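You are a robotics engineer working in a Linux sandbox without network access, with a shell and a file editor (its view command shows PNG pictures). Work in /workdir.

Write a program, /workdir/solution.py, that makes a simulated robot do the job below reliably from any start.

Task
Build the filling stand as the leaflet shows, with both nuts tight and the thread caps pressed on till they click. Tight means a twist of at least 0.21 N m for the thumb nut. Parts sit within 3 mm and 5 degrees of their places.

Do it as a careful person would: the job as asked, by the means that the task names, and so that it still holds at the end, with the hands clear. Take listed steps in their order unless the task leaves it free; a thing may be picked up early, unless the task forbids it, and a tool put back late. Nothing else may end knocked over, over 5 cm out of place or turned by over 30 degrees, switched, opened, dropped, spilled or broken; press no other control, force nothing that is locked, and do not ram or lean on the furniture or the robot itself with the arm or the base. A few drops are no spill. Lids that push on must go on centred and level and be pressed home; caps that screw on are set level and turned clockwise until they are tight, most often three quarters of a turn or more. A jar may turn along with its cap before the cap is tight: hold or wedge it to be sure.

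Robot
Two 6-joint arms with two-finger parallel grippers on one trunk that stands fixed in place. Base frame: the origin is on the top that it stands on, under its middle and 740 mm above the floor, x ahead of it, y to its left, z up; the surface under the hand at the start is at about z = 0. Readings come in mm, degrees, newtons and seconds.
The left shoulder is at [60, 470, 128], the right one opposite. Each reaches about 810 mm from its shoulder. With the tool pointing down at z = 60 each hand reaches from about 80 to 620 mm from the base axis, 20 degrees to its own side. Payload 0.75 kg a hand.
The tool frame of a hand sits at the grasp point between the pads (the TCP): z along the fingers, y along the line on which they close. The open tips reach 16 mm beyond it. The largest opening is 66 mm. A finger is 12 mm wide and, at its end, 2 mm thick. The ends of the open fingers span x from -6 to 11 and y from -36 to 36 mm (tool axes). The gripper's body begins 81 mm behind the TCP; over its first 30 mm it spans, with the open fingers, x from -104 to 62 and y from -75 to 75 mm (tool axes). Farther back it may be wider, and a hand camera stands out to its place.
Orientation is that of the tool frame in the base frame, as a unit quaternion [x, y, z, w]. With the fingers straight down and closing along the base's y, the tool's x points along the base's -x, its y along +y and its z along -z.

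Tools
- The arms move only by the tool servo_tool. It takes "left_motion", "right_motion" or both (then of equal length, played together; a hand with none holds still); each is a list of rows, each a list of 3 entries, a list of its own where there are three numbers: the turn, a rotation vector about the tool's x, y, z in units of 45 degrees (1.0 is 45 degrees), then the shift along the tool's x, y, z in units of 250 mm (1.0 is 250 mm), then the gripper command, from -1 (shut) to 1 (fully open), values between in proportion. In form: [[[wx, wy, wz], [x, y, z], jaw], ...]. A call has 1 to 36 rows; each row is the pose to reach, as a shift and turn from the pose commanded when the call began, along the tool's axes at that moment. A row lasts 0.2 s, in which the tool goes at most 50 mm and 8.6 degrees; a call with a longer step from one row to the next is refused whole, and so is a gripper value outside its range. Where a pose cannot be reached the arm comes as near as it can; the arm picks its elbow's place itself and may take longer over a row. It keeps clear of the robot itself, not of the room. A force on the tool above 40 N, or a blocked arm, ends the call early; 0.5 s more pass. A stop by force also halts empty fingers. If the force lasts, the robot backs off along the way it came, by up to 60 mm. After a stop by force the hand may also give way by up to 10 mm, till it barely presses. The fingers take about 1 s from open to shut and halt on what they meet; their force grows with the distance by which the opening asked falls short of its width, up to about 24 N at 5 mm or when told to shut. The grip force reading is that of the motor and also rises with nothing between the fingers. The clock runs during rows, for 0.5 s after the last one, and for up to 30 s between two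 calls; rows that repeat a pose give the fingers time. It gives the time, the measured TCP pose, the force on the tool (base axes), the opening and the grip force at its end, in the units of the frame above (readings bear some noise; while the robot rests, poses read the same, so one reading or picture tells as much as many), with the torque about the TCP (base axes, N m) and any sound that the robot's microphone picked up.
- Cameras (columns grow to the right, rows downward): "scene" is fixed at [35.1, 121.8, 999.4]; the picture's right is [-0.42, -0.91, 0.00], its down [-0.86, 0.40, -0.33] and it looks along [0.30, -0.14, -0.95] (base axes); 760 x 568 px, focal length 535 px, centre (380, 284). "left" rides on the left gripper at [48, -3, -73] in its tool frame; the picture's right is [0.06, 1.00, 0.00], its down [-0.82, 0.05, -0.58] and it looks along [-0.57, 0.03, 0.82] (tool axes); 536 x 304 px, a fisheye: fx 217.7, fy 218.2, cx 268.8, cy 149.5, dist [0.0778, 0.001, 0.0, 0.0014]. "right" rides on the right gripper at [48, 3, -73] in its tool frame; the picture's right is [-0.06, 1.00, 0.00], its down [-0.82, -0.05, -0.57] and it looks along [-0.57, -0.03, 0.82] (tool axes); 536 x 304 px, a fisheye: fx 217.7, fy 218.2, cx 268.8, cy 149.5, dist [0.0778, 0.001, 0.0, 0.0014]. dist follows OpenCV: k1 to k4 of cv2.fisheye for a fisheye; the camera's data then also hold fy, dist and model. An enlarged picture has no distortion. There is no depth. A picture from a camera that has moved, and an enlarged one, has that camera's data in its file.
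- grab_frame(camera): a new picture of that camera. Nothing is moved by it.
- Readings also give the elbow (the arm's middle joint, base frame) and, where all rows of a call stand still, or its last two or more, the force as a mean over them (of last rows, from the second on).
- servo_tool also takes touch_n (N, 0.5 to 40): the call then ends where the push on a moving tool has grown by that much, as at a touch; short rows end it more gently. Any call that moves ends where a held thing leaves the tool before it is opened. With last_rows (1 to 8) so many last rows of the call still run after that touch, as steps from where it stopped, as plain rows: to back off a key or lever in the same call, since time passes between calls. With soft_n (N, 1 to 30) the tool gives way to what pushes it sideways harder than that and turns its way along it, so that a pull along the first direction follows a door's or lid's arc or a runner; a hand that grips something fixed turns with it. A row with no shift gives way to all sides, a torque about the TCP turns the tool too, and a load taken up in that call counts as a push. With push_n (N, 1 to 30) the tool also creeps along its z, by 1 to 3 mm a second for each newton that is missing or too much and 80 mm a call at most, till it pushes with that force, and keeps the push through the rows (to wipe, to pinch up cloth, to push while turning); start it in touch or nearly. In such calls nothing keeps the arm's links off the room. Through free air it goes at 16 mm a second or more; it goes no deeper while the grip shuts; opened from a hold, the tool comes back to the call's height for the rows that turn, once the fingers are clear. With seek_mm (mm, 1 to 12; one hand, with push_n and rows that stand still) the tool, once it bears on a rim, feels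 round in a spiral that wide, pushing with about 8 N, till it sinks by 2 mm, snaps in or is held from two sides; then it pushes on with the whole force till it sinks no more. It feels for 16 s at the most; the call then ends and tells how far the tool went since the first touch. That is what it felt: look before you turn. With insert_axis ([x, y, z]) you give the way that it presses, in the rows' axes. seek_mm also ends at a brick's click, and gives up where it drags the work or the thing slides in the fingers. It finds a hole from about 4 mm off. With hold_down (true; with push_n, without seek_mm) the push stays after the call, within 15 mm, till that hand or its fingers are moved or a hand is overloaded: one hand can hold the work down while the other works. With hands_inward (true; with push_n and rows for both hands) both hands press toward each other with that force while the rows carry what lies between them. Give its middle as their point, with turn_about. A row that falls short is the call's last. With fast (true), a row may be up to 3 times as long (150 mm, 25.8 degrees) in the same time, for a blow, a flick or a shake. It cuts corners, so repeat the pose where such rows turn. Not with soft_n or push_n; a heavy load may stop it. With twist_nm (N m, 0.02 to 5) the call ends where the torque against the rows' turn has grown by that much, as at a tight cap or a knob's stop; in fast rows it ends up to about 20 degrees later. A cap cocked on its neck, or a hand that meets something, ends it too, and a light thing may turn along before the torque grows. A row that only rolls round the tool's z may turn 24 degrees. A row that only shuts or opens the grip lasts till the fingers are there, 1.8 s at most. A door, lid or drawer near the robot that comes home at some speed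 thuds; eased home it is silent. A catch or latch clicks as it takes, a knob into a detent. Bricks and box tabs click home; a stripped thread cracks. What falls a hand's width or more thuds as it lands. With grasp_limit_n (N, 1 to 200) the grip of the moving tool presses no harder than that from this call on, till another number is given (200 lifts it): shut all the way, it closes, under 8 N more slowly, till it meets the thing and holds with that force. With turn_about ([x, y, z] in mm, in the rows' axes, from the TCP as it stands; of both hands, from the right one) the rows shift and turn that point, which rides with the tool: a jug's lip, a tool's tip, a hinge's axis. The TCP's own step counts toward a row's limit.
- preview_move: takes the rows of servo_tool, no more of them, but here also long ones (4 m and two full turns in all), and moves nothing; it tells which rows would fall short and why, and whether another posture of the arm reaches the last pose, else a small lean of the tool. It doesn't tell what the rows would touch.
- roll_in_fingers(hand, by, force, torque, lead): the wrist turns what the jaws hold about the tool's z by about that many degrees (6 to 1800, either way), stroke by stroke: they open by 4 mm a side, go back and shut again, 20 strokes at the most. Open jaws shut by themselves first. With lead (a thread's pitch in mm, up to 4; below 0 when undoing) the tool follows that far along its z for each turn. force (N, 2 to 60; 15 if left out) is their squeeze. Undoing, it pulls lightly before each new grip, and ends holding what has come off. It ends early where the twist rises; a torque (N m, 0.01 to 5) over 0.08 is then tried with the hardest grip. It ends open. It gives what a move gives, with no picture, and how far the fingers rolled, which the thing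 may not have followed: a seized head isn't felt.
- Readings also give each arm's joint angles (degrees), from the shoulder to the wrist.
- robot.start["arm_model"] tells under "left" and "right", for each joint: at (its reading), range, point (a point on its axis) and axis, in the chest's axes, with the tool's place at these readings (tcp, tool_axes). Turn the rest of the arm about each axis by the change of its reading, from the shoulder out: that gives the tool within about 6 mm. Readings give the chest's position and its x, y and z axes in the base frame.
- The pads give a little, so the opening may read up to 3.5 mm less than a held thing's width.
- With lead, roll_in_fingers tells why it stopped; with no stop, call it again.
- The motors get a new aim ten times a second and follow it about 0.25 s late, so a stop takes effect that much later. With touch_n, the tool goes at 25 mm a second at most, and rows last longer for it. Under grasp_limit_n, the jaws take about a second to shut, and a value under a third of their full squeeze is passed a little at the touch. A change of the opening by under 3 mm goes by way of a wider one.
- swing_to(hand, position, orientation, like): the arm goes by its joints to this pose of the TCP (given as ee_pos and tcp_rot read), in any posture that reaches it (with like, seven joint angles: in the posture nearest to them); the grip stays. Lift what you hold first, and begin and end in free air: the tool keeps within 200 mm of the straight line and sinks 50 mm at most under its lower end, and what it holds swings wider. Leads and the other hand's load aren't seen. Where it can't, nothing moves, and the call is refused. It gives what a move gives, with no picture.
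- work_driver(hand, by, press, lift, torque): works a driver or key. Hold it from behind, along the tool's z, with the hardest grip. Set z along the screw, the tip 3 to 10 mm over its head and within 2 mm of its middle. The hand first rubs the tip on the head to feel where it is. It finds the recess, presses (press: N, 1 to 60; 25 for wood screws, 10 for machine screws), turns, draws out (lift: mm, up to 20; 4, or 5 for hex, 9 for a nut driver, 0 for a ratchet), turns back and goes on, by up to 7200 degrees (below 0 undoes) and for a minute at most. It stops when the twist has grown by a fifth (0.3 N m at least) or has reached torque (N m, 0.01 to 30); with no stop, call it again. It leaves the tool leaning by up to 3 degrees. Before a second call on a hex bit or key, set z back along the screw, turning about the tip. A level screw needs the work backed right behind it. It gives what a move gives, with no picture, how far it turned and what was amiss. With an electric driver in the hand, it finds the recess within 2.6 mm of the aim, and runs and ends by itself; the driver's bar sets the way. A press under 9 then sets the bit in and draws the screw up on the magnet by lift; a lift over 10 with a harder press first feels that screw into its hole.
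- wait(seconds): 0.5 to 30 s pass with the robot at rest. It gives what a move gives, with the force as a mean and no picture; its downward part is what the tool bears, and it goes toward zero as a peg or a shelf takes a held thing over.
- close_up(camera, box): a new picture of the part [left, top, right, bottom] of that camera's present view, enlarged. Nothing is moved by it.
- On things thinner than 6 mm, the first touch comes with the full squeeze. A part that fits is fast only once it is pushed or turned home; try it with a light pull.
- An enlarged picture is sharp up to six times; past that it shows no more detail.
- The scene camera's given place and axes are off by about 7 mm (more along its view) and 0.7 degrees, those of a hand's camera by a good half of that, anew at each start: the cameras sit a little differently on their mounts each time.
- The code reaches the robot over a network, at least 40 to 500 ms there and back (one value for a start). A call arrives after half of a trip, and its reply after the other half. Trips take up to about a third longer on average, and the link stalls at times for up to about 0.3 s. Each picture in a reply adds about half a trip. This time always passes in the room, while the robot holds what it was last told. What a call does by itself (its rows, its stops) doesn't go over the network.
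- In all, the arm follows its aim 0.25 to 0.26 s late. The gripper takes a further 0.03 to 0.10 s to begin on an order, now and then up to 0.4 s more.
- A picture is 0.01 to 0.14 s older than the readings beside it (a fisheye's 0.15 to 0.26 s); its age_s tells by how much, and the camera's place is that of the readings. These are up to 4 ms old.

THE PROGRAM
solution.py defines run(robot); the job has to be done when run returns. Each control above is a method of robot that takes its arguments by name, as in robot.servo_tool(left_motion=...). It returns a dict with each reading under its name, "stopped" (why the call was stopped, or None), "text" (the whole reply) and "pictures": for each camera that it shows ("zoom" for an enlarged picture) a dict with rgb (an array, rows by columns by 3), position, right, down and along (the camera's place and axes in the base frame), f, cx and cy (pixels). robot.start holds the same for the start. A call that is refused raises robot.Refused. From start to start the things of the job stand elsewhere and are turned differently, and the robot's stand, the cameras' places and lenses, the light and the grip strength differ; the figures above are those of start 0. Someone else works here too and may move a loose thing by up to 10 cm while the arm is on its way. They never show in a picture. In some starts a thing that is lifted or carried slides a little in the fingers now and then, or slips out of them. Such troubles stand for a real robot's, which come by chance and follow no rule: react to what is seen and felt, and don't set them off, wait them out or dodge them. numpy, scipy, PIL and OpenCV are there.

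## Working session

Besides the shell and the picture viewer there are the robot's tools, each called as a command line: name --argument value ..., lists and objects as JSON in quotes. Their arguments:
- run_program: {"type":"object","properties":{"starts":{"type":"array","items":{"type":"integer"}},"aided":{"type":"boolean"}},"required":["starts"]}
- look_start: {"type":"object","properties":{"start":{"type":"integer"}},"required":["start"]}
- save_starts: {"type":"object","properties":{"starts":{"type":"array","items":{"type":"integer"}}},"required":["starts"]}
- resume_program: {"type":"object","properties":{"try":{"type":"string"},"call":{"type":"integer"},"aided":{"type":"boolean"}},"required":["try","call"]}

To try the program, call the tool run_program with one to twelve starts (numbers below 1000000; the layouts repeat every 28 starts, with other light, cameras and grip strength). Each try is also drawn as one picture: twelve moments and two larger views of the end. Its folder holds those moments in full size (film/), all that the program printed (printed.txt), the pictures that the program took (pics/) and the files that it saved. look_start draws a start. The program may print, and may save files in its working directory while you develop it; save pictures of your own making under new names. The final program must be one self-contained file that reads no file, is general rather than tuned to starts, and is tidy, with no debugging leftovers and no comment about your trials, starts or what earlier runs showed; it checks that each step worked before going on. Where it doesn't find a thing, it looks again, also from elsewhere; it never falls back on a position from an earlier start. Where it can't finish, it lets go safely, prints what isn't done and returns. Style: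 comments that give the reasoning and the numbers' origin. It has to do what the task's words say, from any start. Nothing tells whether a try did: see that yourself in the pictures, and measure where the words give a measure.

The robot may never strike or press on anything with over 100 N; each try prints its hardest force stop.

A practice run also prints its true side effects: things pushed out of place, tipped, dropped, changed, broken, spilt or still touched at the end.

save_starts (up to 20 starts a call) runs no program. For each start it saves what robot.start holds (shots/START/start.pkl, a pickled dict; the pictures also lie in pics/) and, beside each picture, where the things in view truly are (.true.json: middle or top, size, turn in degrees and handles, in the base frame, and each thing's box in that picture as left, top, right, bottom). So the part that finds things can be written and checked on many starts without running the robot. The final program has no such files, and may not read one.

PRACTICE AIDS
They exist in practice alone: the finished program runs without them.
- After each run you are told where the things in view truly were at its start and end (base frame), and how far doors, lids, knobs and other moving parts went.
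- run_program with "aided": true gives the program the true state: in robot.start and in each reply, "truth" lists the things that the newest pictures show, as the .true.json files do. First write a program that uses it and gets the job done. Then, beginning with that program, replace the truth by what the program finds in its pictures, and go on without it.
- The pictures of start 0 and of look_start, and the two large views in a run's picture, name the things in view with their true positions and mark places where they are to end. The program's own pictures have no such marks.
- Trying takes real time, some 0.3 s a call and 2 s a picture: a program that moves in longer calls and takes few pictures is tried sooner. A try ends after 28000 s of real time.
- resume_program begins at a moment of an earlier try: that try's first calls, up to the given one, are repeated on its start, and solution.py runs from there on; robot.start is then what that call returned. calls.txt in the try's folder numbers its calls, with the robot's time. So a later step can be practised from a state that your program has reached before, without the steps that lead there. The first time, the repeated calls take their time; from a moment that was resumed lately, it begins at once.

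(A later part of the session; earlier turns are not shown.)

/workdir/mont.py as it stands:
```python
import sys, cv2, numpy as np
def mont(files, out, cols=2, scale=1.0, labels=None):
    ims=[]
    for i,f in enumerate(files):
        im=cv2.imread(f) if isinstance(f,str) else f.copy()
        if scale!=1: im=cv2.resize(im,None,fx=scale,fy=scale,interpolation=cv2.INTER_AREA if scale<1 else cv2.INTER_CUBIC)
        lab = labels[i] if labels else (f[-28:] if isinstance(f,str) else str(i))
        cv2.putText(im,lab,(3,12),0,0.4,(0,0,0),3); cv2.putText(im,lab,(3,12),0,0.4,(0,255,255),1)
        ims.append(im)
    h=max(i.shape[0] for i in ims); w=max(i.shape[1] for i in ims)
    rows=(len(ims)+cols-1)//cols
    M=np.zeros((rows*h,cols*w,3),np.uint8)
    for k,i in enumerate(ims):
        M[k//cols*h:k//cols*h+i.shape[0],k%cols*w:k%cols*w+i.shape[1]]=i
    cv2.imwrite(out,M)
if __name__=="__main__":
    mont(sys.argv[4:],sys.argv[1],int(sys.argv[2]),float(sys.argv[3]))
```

run_program --starts '[0,1,2]' --aided true

```text
start 0: the program ran to its end; ended at 496 s after 276 calls; force stops 0; side effects: fill nut is still touched; picture: runs/011_start0/film.png
truly, at the start (base frame, mm): stand base middle [298.0, -110.0, 111.0], turned -87.0 degrees; drip tray middle [408.0, -90.0, 11.0], turned -89.0 degrees; uncapped bottle middle [293.0, -457.0, 77.0], turned 155.0 degrees; filling funnel middle [346.0, 107.0, 41.0], turned -92.0 degrees; funnel rail middle [509.0, -115.0, 18.0], turned -90.0 degrees; uncapped bottle middle [565.0, -418.0, 77.0], turned 100.0 degrees; filling funnel middle [569.0, 166.0, 39.0], turned 108.0 degrees; strainer middle [381.0, -407.0, 9.0], turned -13.0 degrees; strainer middle [220.0, -371.0, 9.0], turned 31.0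 degrees; uncapped bottle middle [341.0, -316.0, 77.0], turned -21.0 degrees; filling funnel middle [258.0, 109.0, 41.0], turned -92.0 degrees; funnel lid middle [360.0, 232.0, 13.0], turned -72.0 degrees; funnel lid middle [477.0, 231.0, 13.0], turned 98.0 degrees; spacer middle [148.0, 143.0, 25.0], turned 77.0 degrees; strainer middle [138.0, -105.0, 9.0], turned 10.0 degrees; spacer middle [470.0, -297.0, 25.0], turned 140.0 degrees
truly, at the end (base frame, mm): stand base middle [296.0, -110.0, 111.0], turned -86.0 degrees; drip tray middle [296.0, -110.0, 25.0], turned -86.0 degrees; uncapped bottle middle [297.0, -110.0, 95.0], turned -157.0 degrees; filling funnel middle [346.0, 107.0, 41.0], turned -92.0 degrees; funnel rail middle [297.0, -109.0, 188.0], turned -86.0 degrees; uncapped bottle middle [300.0, -178.0, 95.0], turned 149.0 degrees; filling funnel middle [569.0, 166.0, 39.0], turned 108.0 degrees; strainer middle [381.0, -407.0, 9.0], turned -13.0 degrees; strainer middle [220.0, -371.0, 9.0], turned 31.0 degrees; uncapped bottle middle [292.0, -43.0, 95.0], turned -3.0 degrees; filling funnel middle [258.0, 109.0, 41.0], turned -92.0 degrees; funnel lid middle [360.0, 232.0, 13.0], turned -72.0 degrees; funnel lid middle [477.0, 231.0, 13.0], turned 98.0 degrees; spacer middle [288.0, 18.0, 159.0], turned 99.0 degrees; strainer middle [138.0, -105.0, 9.0], turned 10.0 degrees; spacer middle [305.0, -238.0, 159.0], turned -142.0 degrees
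WATCHDOG real-time limit of the development build
real 700 s, cpu 57 s, 276 calls

start 1: the program ran to its end; ended at 520 s after 274 calls; force stops 0; side effects: fill nut is still touched; picture: runs/011_start1/film.png
truly, at the start (base frame, mm): stand base middle [327.0, -172.0, 111.0], turned -93.0 degrees; drip tray middle [433.0, -169.0, 11.0], turned -90.0 degrees; uncapped bottle middle [154.0, -125.0, 77.0], turned -167.0 degrees; filling funnel middle [177.0, 64.0, 39.0], turned 90.0 degrees; funnel rail middle [506.0, -144.0, 18.0], turned -89.0 degrees; uncapped bottle middle [338.0, -463.0, 77.0], turned 125.0 degrees; filling funnel middle [551.0, 120.0, 39.0], turned -151.0 degrees; strainer middle [455.0, -428.0, 9.0], turned 157.0 degrees; strainer middle [596.0, -515.0, 9.0], turned -41.0 degrees; uncapped bottle middle [434.0, -341.0, 77.0], turned -85.0 degrees; filling funnel middle [404.0, 125.0, 39.0], turned -174.0 degrees; funnel lid middle [196.0, -35.0, 13.0], turned -10.0 degrees; funnel lid middle [55.0, 114.0, 13.0], turned -25.0 degrees; spacer middle [220.0, -148.0, 25.0], turned -153.0 degrees; strainer middle [114.0, -314.0, 9.0], turned -131.0 degrees; spacer middle [252.0, -388.0, 25.0], turned 109.0 degrees
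truly, at the end (base frame, mm): stand base middle [328.0, -172.0, 111.0], turned -93.0 degrees; drip tray middle [328.0, -172.0, 25.0], turned -94.0 degrees; uncapped bottle middle [323.0, -240.0, 95.0], turned 159.0 degrees; filling funnel middle [177.0, 64.0, 39.0], turned 90.0 degrees; funnel rail middle [328.0, -172.0, 188.0], turned -93.0 degrees; uncapped bottle middle [327.0, -173.0, 95.0], turned 166.0 degrees; filling funnel middle [551.0, 120.0, 39.0], turned -151.0 degrees; strainer middle [455.0, -428.0, 9.0], turned 157.0 degrees; strainer middle [596.0, -515.0, 9.0], turned -41.0 degrees; uncapped bottle middle [332.0, -106.0, 95.0], turned -43.0 degrees; filling funnel middle [404.0, 125.0, 39.0], turned -174.0 degrees; funnel lid middle [196.0, -35.0, 13.0], turned -10.0 degrees; funnel lid middle [55.0, 114.0, 13.0], turned -25.0 degrees; spacer middle [335.0, -44.0, 159.0], turned -155.0 degrees; strainer middle [114.0, -314.0, 9.0], turned -131.0 degrees; spacer middle [320.0, -300.0, 159.0], turned 121.0 degrees
WATCHDOG real-time limit of the development build
real 700 s, cpu 56 s, 274 calls

start 2: the program ran to its end; ended at 534 s after 270 calls; force stops 0; side effects: fill nut is still touched; picture: runs/011_start2/film.png
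truly, at the start (base frame, mm): stand base middle [325.0, -102.0, 111.0], turned -88.0 degrees; drip tray middle [428.0, -115.0, 11.0], turned -90.0 degrees; uncapped bottle middle [62.0, -130.0, 77.0], turned -69.0 degrees; filling funnel middle [485.0, 151.0, 39.0], turned -103.0 degrees; funnel rail middle [499.0, -107.0, 18.0], turned -91.0 degrees; uncapped bottle middle [123.0, -266.0, 77.0], turned 26.0 degrees; filling funnel middle [216.0, -73.0, 39.0], turned 95.0 degrees; strainer middle [322.0, -423.0, 9.0], turned 54.0 degrees; strainer middle [260.0, -331.0, 9.0], turned -141.0 degrees; uncapped bottle middle [418.0, -364.0, 77.0], turned -74.0 degrees; filling funnel middle [208.0, 15.0, 39.0], turned 85.0 degrees; funnel lid middle [374.0, 204.0, 13.0], turned 91.0 degrees; funnel lid middle [102.0, 102.0, 13.0], turned -129.0 degrees; spacer middle [198.0, -273.0, 25.0], turned 60.0 degrees; strainer middle [408.0, -463.0, 9.0], turned -52.0 degrees; spacer middle [202.0, -205.0, 25.0], turned -60.0 degrees
truly, at the end (base frame, mm): stand base middle [325.0, -102.0, 111.0], turned -88.0 degrees; drip tray middle [325.0, -101.0, 25.0], turned -88.0 degrees; uncapped bottle middle [326.0, -101.0, 95.0], turned -97.0 degrees; filling funnel middle [485.0, 151.0, 39.0], turned -103.0 degrees; funnel rail middle [325.0, -101.0, 188.0], turned -88.0 degrees; uncapped bottle middle [322.0, -34.0, 95.0], turned 13.0 degrees; filling funnel middle [216.0, -73.0, 39.0], turned 95.0 degrees; strainer middle [322.0, -423.0, 9.0], turned 54.0 degrees; strainer middle [260.0, -331.0, 9.0], turned -141.0 degrees; uncapped bottle middle [327.0, -169.0, 95.0], turned -41.0 degrees; filling funnel middle [208.0, 15.0, 39.0], turned 85.0 degrees; funnel lid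 middle [374.0, 204.0, 13.0], turned 91.0 degrees; funnel lid middle [102.0, 102.0, 13.0], turned -129.0 degrees; spacer middle [329.0, -230.0, 159.0], turned 48.0 degrees; strainer middle [408.0, -463.0, 9.0], turned -52.0 degrees; spacer middle [319.0, 26.0, 159.0], turned 99.0 degrees
WATCHDOG real-time limit of the development build
real 700 s, cpu 63 s, 270 calls
```

```bash
cd /workdir; cut -c1-220 runs/011_start0/trace.txt
```

```text
  40 SURVEY 22 missing [] cpu 35 [ 53. 136.  32.] []
  40 PICK tray [404. -92.  -0.] right cost 2.4 lean 10 to [ 294. -111.   14.]
  43    fit tray loose hand t82 moved [ 0.7 -0.1 -0.  -0.   0.   0. ]
  44    settle [-0.7  0.4 -0.4] -> [-0.7  0.4 -0.4] 0
  45    grip 58.2
  49    fit tray held hand t78 b86 moved [0.1 0.5 0.1 0.  0.2 0.1]
  49    fit tray held scene t90 b72 moved [-0.6 -0.6 -2.4 -1.6  1.5 -0.7]
  53    settle [ 0.4 -1.3  5.7] -> [0.7 0.8 6.5] 3
  57    sink 10.5 -> -1.8 rel [ 1.5 -0.  16.2] 4
  59    sink 0.9 -> -0.9 rel [ 1.1 -0.1 -0.6] 1
  63    fit tray seated hand t73 b99 moved [0.4 0.1 0.6 0.  0.3 0.2]
  63    fit tray seated scene t75 b71 moved [-0.1  0.2 -0.1  0.9 -0.   0. ]
  63 PLACED tray seated True sure True fast False [0.3 0.3 0.5 0.9 0.3 0.2]
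  63 PICK bottle [ 288. -459.   -0.] right cost 0.0 lean 0 to [ 294. -111.   19.]
  65    fit bottle loose hand b60 moved [-0.4 -0.   0.1  0.   0.  -0. ]
  66    settle [-0.4 -0.1  1.1] -> [-0.4 -0.1  1.1] 0
  67    grip 24.4
  70    fit bottle held hand b67 b94 t94 moved [ 0.4  0.3 -0.9 -0.1  0.4  0. ]
  71    settle [0.6 0.5 5.1] -> [0.6 0.5 5.1] 0
  75    sink 9.1 -> -1.0 rel [ 3.1 -1.7 13.1] 4
  77    sink 2.4 -> -0.1 rel [-0.2 -0.   0.2] 1
  80    fit bottle seated hand b43 b92 t94 moved [ 0.  -0.4 -0.1 -0.3  0.2  0. ]
  80 PLACED bottle seated True sure True fast False [ 0.  -0.4 -0.1 -0.3  0.2  0. ]
  80 PICK bottle [ 559. -421.    0.] right cost 0.0 lean 0 to [ 298. -179.   18.]
  82    fit bottle loose hand b61 moved [ 0.5 -0.4 -0.3  0.   0.   0. ]
  85    settle [ 0.4 -0.7  2.1] -> [-0.   0.6 -1.2] 2
  86    grip 24.3
  89    fit bottle held hand b63 b85 t92 moved [ 0.1  0.5 -0.9 -0.1  0.5  0. ]
  94    settle [ 0.6 -0.5  5.6] -> [0.7 1.4 5.8] 4
  99    sink 9.8 -> -0.6 rel [ 1.  -0.6 13.5] 5
 103    sink 2.4 -> -0.2 rel [ 0.7 -1.1  0.1] 3
 106    fit bottle seated hand b42 b85 t92 moved [-0.1  0.1 -0.  -0.2  0.1  0. ]
 106 PLACED bottle seated True sure True fast False [-0.1  0.1 -0.  -0.2  0.1  0. ]
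 106 PICK bottle [ 336. -317.   -0.] right cost 0.0 lean 0 to [290. -43.  19.]
 108    fit bottle loose hand b61 moved [ 0.5  0.4 -0.  -0.   0.  -0. ]
 109    settle [-0.  -0.   1.6] -> [-0.  -0.   1.6] 0
 110    grip 24.1
 113    fit bottle held hand b68 b82 t79 moved [-0.8  0.7 -0.2  0.1  0.5 -0. ]
 120    settle [-0.5 -1.   5. ] -> [0.7 1.1 5.2] 6
 125    sink 9.2 -> -1.9 rel [-0.6  0.7 12.1] 5
 127    sink 2.2 -> -1.0 rel [ 1.9 -0.5 -0.7] 1
 130    fit bottle seated hand b67 b81 t78 moved [ 0.7  0.5 -0.2 -1.  -0.1  0. ]
 130 PLACED bottle seated True sure True fast False [ 0.7  0.5 -0.2 -1.  -0.1  0. ]
 130 PICK spacer [145. 143.  -0.] left cost 0.3 lean 10 to [288.  16. 134.]
 133    fit spacer loose hand s96 moved [-0.4 -0.4  0.1 -0.   0.  -0. ]
 134    settle [0.4 0.5 1.7] -> [0.4 0.5 1.7] 0
 135    grip 16.0
 138    fit spacer held hand s89 b88 t84 moved [-0.9 -0.2 -0.   0.1  0.1  0. ]
 143    settle [ 0.1 -0.3  7. ] -> [-0.5  1.1  6.5] 4
 148    sink 10.5 -> -0.8 rel [ 0.2  0.9 83.2] 5
 149    sink -0.2 -> -0.2 rel [-0.4  0.1  0.1] 0
 152    fit spacer seated hand s90 b77 t84 moved [ 0.3 -0.5 -0.2  0.2 -0.2  0. ]
 152 PLACED spacer seated True sure True fast False [ 0.3 -0.5 -0.2  0.2 -0.2  0. ]
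 152 PICK spacer [ 465. -299.   -1.] right cost 0.0 lean 0 to [ 301. -239.  133.]
 155    fit spacer loose hand s94 moved [ 0.8  0.3 -0.2  0.   0.   0. ]
 158    settle [-1.  -0.2  1.1] -> [ 0.3 -0.4  1. ] 2
 159    grip 16.5
 162    fit spacer held hand s79 b87 t90 moved [ 0.3  0.3 -0.4 -0.3  0.3 -0. ]
 165    settle [ 0.1 -0.2  6. ] -> [-1.3 -1.2  6.1] 2
 171    sink 10.1 -> -0.6 rel [-0.7  0.9 83.4] 6
 174    sink 2.9 -> -0.3 rel [-0.1 -0.1  0. ] 2
 177    fit spacer seated hand s77 b90 t87 moved [-0.3  0.3 -0.1  0.1  0.2  0. ]
 177 PLACED spacer seated True sure True fast False [-0.3  0.3 -0.1  0.1  0.2  0. ]
 177 PICK rail [ 505. -117.   13.] right cost 14.1 lean 5 to [ 294. -111.  184.]
 179    fit rail loose hand r91 moved [-0.7  0.5 -0.   0.   0.   0. ]
 180    settle [-0.5 -0.4 -0.6] -> [-0.5 -0.4 -0.6] 0
 181    grip 39.5
 185    fit rail held hand r92 moved [-0.3  0.5  0.2 -0.   0.1  0. ]
 185    fit rail held scene r93 b68 t79 s93 s91 moved [-0.  0. -0. -0.  0. -0.]
 186    settle [-0.3 -0.3  2. ] -> [-0.3 -0.3  2. ] 0
 188    sink 6.0 -> -0.2 rel [-0.   0.6 33.8] 2
 193    sink 1.9 -> 0.7 rel [-0.7 -0.1  1. ] 4
 197    fit rail seated hand r88 b59 moved [ 0.   0.5  0.5 -0.   0.2 -0. ]
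 197    fit rail seated scene r85 b65 t77 s98 moved [-0.   0.1  0.1  0.1 -0.1  0. ]
 197 PLACED rail seated True sure True fast False [0.  0.5 0.6 0.1 0.1 0. ]
 197 PICK nut [ 406. -320.   -0.] right cost 1.6 lean 20 to [288.  16. 200.]
 199    fit nut loose hand n97 moved [ 0.6 -0.6 -0.3 -0.1 -0.  -0. ]
 200    settle [-0.5 -0.8  1.1] -> [-0.5 -0.8  1.1] 0
 201    grip 26.2
 204    fit nut held hand n95 b75 r89 moved [-0.5  0.3  0.2  0.1  0.2  0. ]
 206    settle [ 0.1 -0.1  2.3] -> [-0.2 -0.7  2.4] 1
 224    sink 6.4 -> -0.6 rel [-1.4  0.6 17.4] 18
 229    sink 11.9 -> 10.8 rel [ 0.1  0.1 11.1] 4
 232    fit nut held hand n83 b71 r89 moved [-3.1  0.7  1.   2.5 10.6 -0. ]
 232    fit nut held scene b97 t68 r98 moved [ 0.  0. -0.  0.  0. -0.]
 236    settle [-0.2  0.1  5.8] -> [-0.6 -0.7  5.7] 3
 242    sink 9.7 -> 5.3 rel [-0.7  0.2 23.3] 6
 243    !! stopped in row 2 (right hand): it sank and bears again, or is held from two sides; the commanded pose is now the measured one None w 25.7
 248    sink 13.2 -> 13.1 rel [-0.6 -0.  13.4] 3
 251    fit nut held hand n68 b79 r93 moved [-5.7 -0.6  1.9 -2.4 19.7 -0.5]
 251    fit nut held scene n11 b86 r94 s100 moved [0. 0. 0. 0. 0. 0.]
 256    settle [ 1.  -0.1  6.3] -> [-0.3 -1.3  5.3] 4
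 261    sink 9.3 -> 5.3 rel [-0.7 -0.3 23.3] 5
 262    !! stopped in row 2 (right hand): it sank and bears again, or is held from two sides; the commanded pose is now the measured one None w 25.7
 267    sink 17.8 -> 17.8 rel [-6.1  1.5 18.1] 3
 270    fit nut held hand n83 b64 r91 moved [-1.   0.4  0.8  0.4  1.4  0.1] [-0.1 -1.  -0.  -0.  -0.   0.4]
 270    fit nut held scene n94 b94 t64 r97 s100 moved [ 3.5  0.2 -0.8 -0.4 -0.5 -0.1]
 274    settle [-0.2  0.8  7.4] -> [-0.2 -1.1  5.6] 3
```

View /workdir/runs/011_start0/film.png

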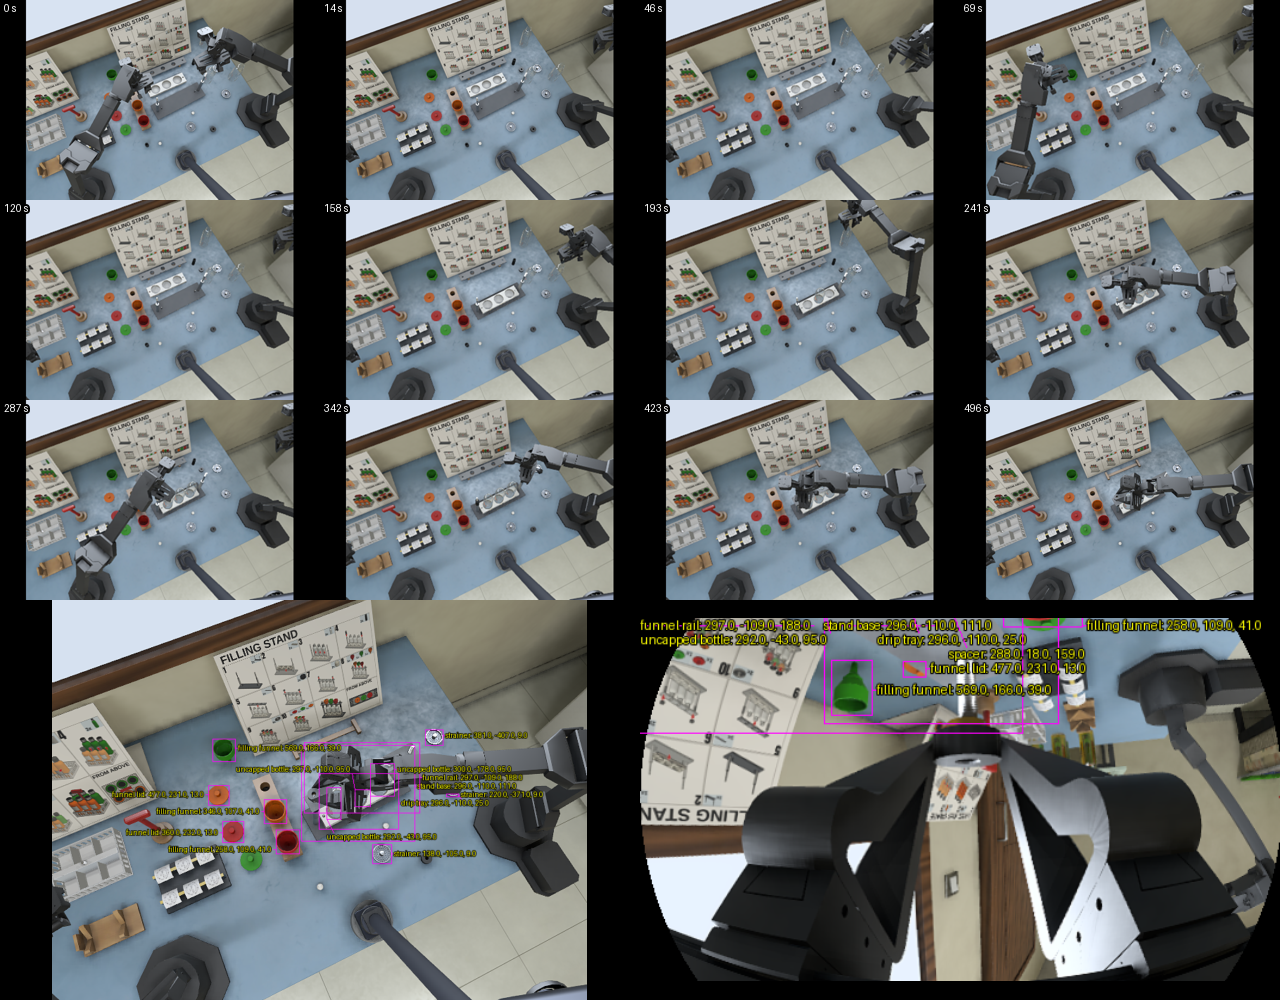

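```bash
cd /workdir; for s in 1 2; do echo == $s; grep -v "fit .* loose\|grip" runs/011_start$s/trace.txt | cut -c1-200 | awk '/PICK rail/{p=1} p||/TROUBLE|!!|SURVEY/'; done; ls runs/011_start0 | head -80 | tr '\n' ' '
```

```text
== 1
  40 SURVEY 22 missing [] cpu 35 [ 54. 137.  31.] []
 173 PICK rail [ 496. -138.   14.] right cost 8.3 lean 10 to [ 318. -166.  183.]
 177    settle [-0.8 -1.1 -1.8] -> [ 0.2  0.2 -1.8] 1
 182    fit rail held hand r80 moved [ 1.7 -0.3 -0.3  0.1  0.  -0. ]
 182    fit rail held scene r96 b84 t81 s93 s89 moved [-0.1  0.  -0.1  0.1 -0.1 -0. ]
 186    settle [0.1 0.8 2.6] -> [-0.7 -0.3  3. ] 3
 188    sink 7.0 -> -3.3 rel [-1.9  0.5 30.7] 2
 192    sink 1.2 -> 1.0 rel [-0.9  0.2  1.3] 3
 196    fit rail seated hand r86 b91 moved [-0.3  0.9  0.7 -0.   0.2  0. ]
 196    fit rail seated scene r94 b87 t74 s100 s99 moved [ 0.4 -0.1 -0.2  0.2 -0.2  0. ]
 196 PLACED rail seated True sure True fast False [ 0.1  0.9  0.5  0.2 -0.   0. ]
 196 PICK nut [324. 186.   0.] left cost 2.7 lean 30 to [326. -38. 199.]
 201    settle [-0.3 -0.2  2.5] -> [-0.  -0.8  0.2] 1
 205    fit nut held hand n98 b91 t84 r89 s100 moved [-0.8  0.2 -0.3 -0.   0.4 -0. ]
 207    settle [0.6 0.  6.8] -> [-0.5  0.8  5.9] 1
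 215    sink 9.9 -> 4.7 rel [ 2.3  1.1 22.7] 8
 218    fit nut held hand n83 b89 t66 r88 s95 moved [-0.7 -0.1 -0.3 -0.8  3.9 -0. ]
 218    fit nut held scene b78 r84 moved [-0. -0.  0.  0. -0. -0.]
 224    settle [ 1.1 -0.7  5.1] -> [-0.6  0.8  4.7] 5
 232    sink 8.7 -> -0.2 rel [-0.2  0.5 17.8] 8
 238    sink 6.1 -> 1.0 rel [-0.7  0.4  1.3] 5
 241    fit nut seated hand n95 b83 t62 r93 s95 moved [ 0.3  0.3  0.5 -0.2  0.2  0. ]
 241 PLACED nut seated True sure True fast False [ 0.3  0.3  0.5 -0.2  0.2  0. ]
 245    fit nut seated hand n93 b91 t88 r78 moved [-0.  -0.  -0.6  0.1  0.1  0. ]
 252    settle [ 0.6 -0.9 -0.5] -> [-0.5 -0.5  0.7] 6
 255    stroke from 7.57 turned 289.9026892209153 twist 0.025649368587591884 25.8 None [-0.67  0.4   0.8 ]
 259    fit nut seated hand n86 b92 t89 r79 moved [-0.1 -0.1 -0.4  0.   0.1  0. ]
 263    settle [ 0.2 -0.7 -2.1] -> [0.3 0.1 0.7] 3
 266    stroke from 7.14 turned 289.37503987495023 twist -0.04107270898603014 26.2 None [-0.68 -0.11  4.52]
 270    fit nut seated hand n88 b93 t90 r68 moved [-0.1 -0.1 -1.   0.1  0.1  0. ]
 273    settle [ 0.6 -0.3 -3.6] -> [-0.1 -0.3  0.6] 2
== 2
  41 SURVEY 22 missing [] cpu 33 [ 52. 137.  31.] []
 162 SURVEY 22 missing [] cpu 12 [ 52. 137.  31.] []
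 238 PICK rail [ 501. -102.   14.] right cost 8.4 lean 10 to [ 328. -100.  183.]
 242    settle [ 0.5 -1.   1.5] -> [0.6 0.1 1.8] 1
 247    fit rail held hand r85 moved [-0.8  0.5 -0.3  0.1 -0.1  0. ]
 247    fit rail held scene r89 b60 t92 s89 s97 moved [-0.   0.  -0.   0.1 -0.  -0. ]
 249    settle [ 0.5 -0.6  3.4] -> [-0.4 -0.5  3. ] 1
 251    sink 7.0 -> -1.8 rel [-0.4  0.2 32.2] 2
 255    sink 0.7 -> 0.4 rel [-0.2  0.1  0.7] 3
 259    fit rail seated hand r94 b90 moved [-0.3 -0.1  0.2  0.  -0.  -0. ]
 259    fit rail seated scene r83 b59 t92 s87 moved [-0.   0.1  0.4  0.1 -0.   0. ]
 259 PLACED rail seated True sure True fast False [-0.3  0.   0.6  0.1 -0.  -0. ]
 259 PICK nut [98. 31.  1.] left cost 1.2 lean 10 to [322.  28. 200.]
 263    settle [0.2 0.6 0.9] -> [0.2 0.6 0.9] 0
 268    fit nut held hand n90 b100 t84 r89 moved [ 0.1 -0.6 -0.2  0.3 -0.3  0. ]
calls.pkl calls.txt film film.png ov_0043_tray.jpg ov_0049_tray.jpg ov_0049_tray_scene.jpg ov_0063_tray.jpg ov_0063_tray_scene.jpg ov_0065_bottle.jpg ov_0070_bottle.jpg ov_0080_bottle.jpg ov_0082_bottle.jpg ov_0089_bottle.jpg ov_0106_bottle.jpg ov_0108_bottle.jpg ov_0113_bottle.jpg ov_0130_bottle.jpg ov_0133_spacer.jpg ov_0138_spacer.jpg ov_0152_spacer.jpg ov_0155_spacer.jpg ov_0162_spacer.jpg ov_0177_spacer.jpg ov_0179_rail.jpg ov_0185_rail.jpg ov_0185_rail_scene.jpg ov_0197_rail.jpg ov_0197_rail_scene.jpg ov_0199_nut.jpg ov_0204_nut.jpg ov_0232_nut.jpg ov_0232_nut_scene.jpg ov_0251_nut.jpg ov_0251_nut_scene.jpg ov_0270_nut.jpg ov_0270_nut_scene.jpg pics printed.txt solution.py states trace.txt 
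```

```bash
cd /workdir/runs/011_start0; rm -f /workdir/tmp/m.png; python3 /workdir/mont.py /workdir/tmp/m.png 3 0.8 ov_0199_nut.jpg ov_0204_nut.jpg ov_0232_nut.jpg ov_0232_nut_scene.jpg ov_0251_nut.jpg ov_0270_nut.jpg
```

```text
(no output)
```

View /workdir/tmp/m.png

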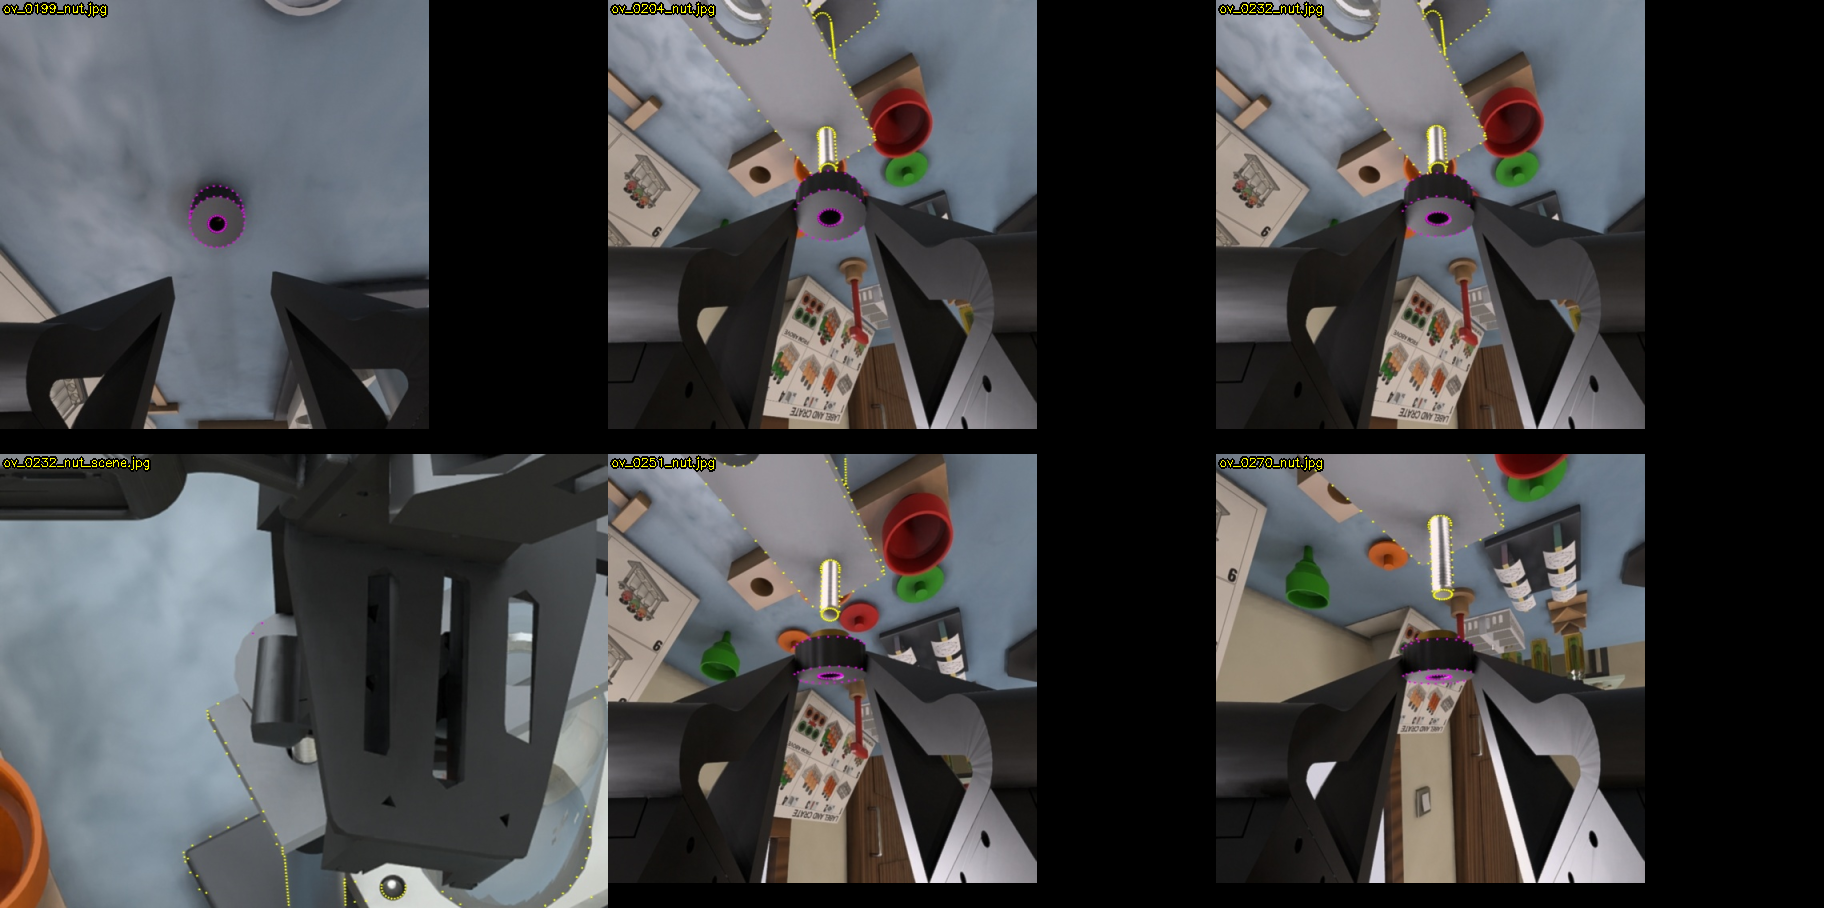

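```bash
cd /workdir; cat exp/off.py; cat tmp/t14.py; cat tmp/t16.py; grep -v "fit .* loose\|grip" runs/011_start2/trace.txt | cut -c1-200 | sed -n 20,60p; cat runs/011_start2/printed.txt
```

```text
# offline helpers: loads the library and the logged calls of a try
import sys,glob,pickle,json,time,os
sys.path.insert(0,'/workdir')
for _f in sorted(glob.glob('/workdir/src/*.py')): exec(compile(open(_f).read(),_f,'exec'))
from mont import mont
np.set_printoptions(precision=2,suppress=True,linewidth=190)
def calls(run):
    out=[]; f=open(run+'/calls.pkl','rb')
    while True:
        try: out.append(pickle.load(f))
        except Exception: break
    files=sorted([p for p in glob.glob(run+'/pics/*.png') if '/000_' not in p],key=lambda p:int(os.path.basename(p).split('_')[0])); i=0
    for n,k,r,t in out:
        if isinstance(r,dict):
            for cam,p in r['pictures'].items():
                if n=='start': p['file']=f'{run}/pics/000_{cam}.png'
                else: p['file']=files[i] if i<len(files) else None; i+=1
    return out
def rgb(p): return cv2.imread(p['file'])[...,::-1].copy()
class Fake:
    class Refused(Exception): pass
    def __init__(s,st): s.start=st
def survey(run,limit=None):
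    """World and views of a logged try; nothing fitted yet"""
    C=calls(run); robot=Fake(C[0][2]); arms=[Arm(robot,s) for s in('right','left')]; W=World(arms,robot.start); V=[]
    for n,k,r,t in C[1:]:
        if not isinstance(r,dict): continue
        if 'time' in r and not r['pictures']:
            for a in arms: a.read(r)
        for p in r['pictures'].values():
            if 'dist' in p and p.get('model')=='fisheye': continue
            arm={'right':arms[0],'left':arms[1]}.get(k['camera']); p=dict(p,rgb=rgb(p)); v=W.view(p,arm); v.file=p['file']; V.append(v)
            if limit and len(V)>=limit: return C,W,V
    return C,W,V
def draw(W,v,parts=None,s=1.5,fingers=False):
    im=cv2.resize(cv2.imread(v.file),None,fx=s,fy=s,interpolation=cv2.INTER_CUBIC); parts=parts or W.parts; T=v.T
    E=W.edges(v,parts,W.x); T2=v.T; v.T=T
    dot=lambda u,c: cv2.circle(im,tuple(np.round(((u+.5)*s-.5)*8).astype(int).tolist()),5,c,-1,cv2.LINE_AA,3)
    for p,e in zip(parts,E):
        for u in v.project(carry(W.where(p),e[:,:3])): dot(u,(255,0,255))
    if fingers and v.arm:
        for sd in(1,-1):
            F=FINGER*[1,sd,1]+[0,sd*v.width/2,0]; uv=v.project(carry(W.tool(v.arm,v.q),F[:12]))
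            cv2.polylines(im,[cv2.convexHull(((uv+.5)*s).astype(np.int32))],True,(0,255,255))
    return im
def truth(run):
    return calls(run)[0][2].get('truth')
def calibrated(run):
    C,W,V=survey(run,20); tr={t['name']:t for t in truth(run)}
    P=[W.add(k,pose([*tr[n]['centre'][:2],z],turn(2,tr[n]['yaw']*DEG)),spread(2,dz,.05,1)) for k,n,z,dz in(('base','stand base',0,.1),('tray','drip tray',0,.1),('rail','funnel rail',14,.5))]
    out=[[W.fit(v,P) for v in V] for rep in range(2)]
    return C,W,V,np.array(out)
def ortho(V,z=0,s=1.,xs=(-50,780),ys=(-620,620)):
    y,x=np.meshgrid(np.arange(ys[1],ys[0],-1/s),np.arange(xs[1],xs[0],-1/s)); Q=np.stack([x,y,0*x+z],-1); L=[]
    for v in V:
        uv=v.project(Q); a=sample(v.lab,uv); a[~v.inside(uv)]=np.nan; L.append(a)
    return L
def restore(W,f):
    x,P,parts=pickle.load(open(f,'rb'))
    for k,T,h in parts: p=W.add(k); p.T=T; p.hue=h or None
    W.x,W.P=x,P
exec(open('/workdir/exp/off.py').read())
def replay(run):
    C=calls(run); robot=Fake(C[0][2]); A={s:Arm(robot,s) for s in('right','left')}; T={}; out=[]
    for i,(n,k,r,t) in enumerate(C):
        if not isinstance(r,dict) or 'time' not in r or n=='start': continue
        if n=='swing_to':
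            T[k['hand']]=pose(k['position'],Rotation.from_quat(k['orientation']).as_matrix()); A[k['hand']].read(r)
        if n=='servo_tool':
            for s in A:
                if s+'_motion' in k:
                    a=A[s]; q0=a.q; a.read(r)
                    if s not in T: continue
                    rows=k[s+'_motion']; Ts=np.array([T[s]@from_twist(np.r_[np.array(x[1])*250,np.array(x[0])*45*DEG]) for x in rows])
                    aims=np.vstack([a.solve(T[s]),a.solve(Ts)]); T[s]=Ts[-1]
                    out.append((i,s,q0,aims,a.q,a.lever(a.q),r))
    return out
if __name__=='__main__':
  o=replay('runs/009_start7')
  for i,s,q0,aims,q1,lev,r in o:
    if 37<=i<=61:
        print(i,len(aims)-1,' | '.join('%5.2f %5.2f %5.2f >%5.2f'%(*((aims[[0,1,-1],j]-q0[j])/DEG),(q1[j]-q0[j])/DEG) for j in(0,1,2,3,4)))
__name__='x'
exec(open('/workdir/tmp/t14.py').read())
o=replay(sys.argv[1]); a=Arm(Fake(calls(sys.argv[1])[0][2]),'right'); 
for i,s,q0,aims,q1,lev,r in o:
    if int(sys.argv[2])<=i<=int(sys.argv[3]):
        print(i,len(aims)-1,' | '.join('%5.2f %5.2f >%5.2f'%(*((aims[[1,-1],j]-q0[j])/DEG),(q1[j]-q0[j])/DEG) for j in(0,1,2,3,4)),(a.tool(q1)-a.tool(q0))[:3,3].round(1))
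  96 PICK bottle [ 423. -360.   -0.] right cost 0.0 lean 0 to [ 331. -166.   20.]
 100    settle [-1.   0.2  1.5] -> [0.9 0.3 1.7] 1
 104    fit bottle held hand b43 b91 t93 moved [ 0.   0.3 -0.1 -0.1  0.6  0. ]
 108    settle [0.3 0.5 5.5] -> [0.5 0.6 5.8] 3
 118    sink 9.8 -> -0.9 rel [ 1.3 -2.4 13.2] 10
 122    sink 2.6 -> -0.8 rel [ 0.6 -0.3 -0.5] 3
 125    fit bottle seated hand b29 b89 t96 moved [0. 0. 0. 0. 0. 0.]
 125 PLACED bottle seated True sure False fast False [0. 0. 0. 0. 0. 0.]
 162 SURVEY 22 missing [] cpu 12 [ 52. 137.  31.] []
 162 PICK bottle [  65. -129.    1.] right cost 0.0 lean 0 to [328. -98.  19.]
 166    settle [-0.2 -0.3  1.3] -> [-0.2 -0.3  1.3] 0
 170    fit bottle held hand b56 b86 t92 moved [-0.6 -0.  -0.4 -0.1  0.4  0. ]
 176    settle [-0.6 -1.5  5.4] -> [0.3 1.  5.8] 5
 180    sink 9.8 -> -0.7 rel [-0.8  1.4 13.3] 4
 182    sink 2.5 -> -0.6 rel [ 1.2 -0.7 -0.3] 1
 185    fit bottle seated hand b32 b83 t93 moved [ 0.4 -0.2  0.  -0.   0.   0. ]
 185 PLACED bottle seated True sure True fast False [ 0.4 -0.2  0.  -0.   0.   0. ]
 185 PICK spacer [ 205. -204.   -2.] right cost 2.3 lean 20 to [321.  29. 134.]
 189    settle [ 0.1 -1.4  1.1] -> [-0.4  0.6  0.4] 1
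 193    fit spacer held hand s75 b82 t70 moved [-0.2  0.3  0.7 -0.3 -0.2 -0. ]
 202    settle [ 0.6 -1.2  5.4] -> [ 0.4 -0.8  4.5] 8
 206    sink 8.5 -> -8.2 rel [-3.8  2.7 75.8] 4
 209    sink 2.0 -> -2.2 rel [ 1.1  0.4 -1.9] 2
 212    fit spacer seated hand s65 b90 t86 moved [ 0.7 -0.6 -0.3  0.1 -0.4  0. ]
 212 PLACED spacer seated True sure True fast False [ 0.7 -0.6 -0.3  0.1 -0.4  0. ]
 212 PICK spacer [ 202. -272.   -2.] right cost 0.0 lean 0 to [ 334. -227.  133.]
 218    settle [-1.3 -0.3  1.5] -> [0.2 0.1 1.5] 2
 222    fit spacer held hand s89 b72 t84 moved [-0.5  0.5  0.4  0.1 -0.1  0. ]
 226    settle [-0.8 -1.6  7.4] -> [-0.8 -0.7  4.2] 3
 230    sink 8.2 -> -0.4 rel [-1.2  0.7 83.6] 4
 235    sink 1.6 -> 0.0 rel [ 0.  -0.   0.3] 4
 238    fit spacer seated hand s80 b80 t86 moved [-0.5 -0.  -0.3  0.1  0.1  0. ]
 238 PLACED spacer seated True sure True fast False [-0.5 -0.  -0.3  0.1  0.1  0. ]
 238 PICK rail [ 501. -102.   14.] right cost 8.4 lean 10 to [ 328. -100.  183.]
 242    settle [ 0.5 -1.   1.5] -> [0.6 0.1 1.8] 1
 247    fit rail held hand r85 moved [-0.8  0.5 -0.3  0.1 -0.1  0. ]
 247    fit rail held scene r89 b60 t92 s89 s97 moved [-0.   0.  -0.   0.1 -0.  -0. ]
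 249    settle [ 0.5 -0.6  3.4] -> [-0.4 -0.5  3. ] 1
 251    sink 7.0 -> -1.8 rel [-0.4  0.2 32.2] 2
 255    sink 0.7 -> 0.4 rel [-0.2  0.1  0.7] 3
 259    fit rail seated hand r94 b90 moved [-0.3 -0.1  0.2  0.  -0.  -0. ]
WATCHDOG real-time limit of the development build
real 700 s, cpu 63 s, 270 calls
```

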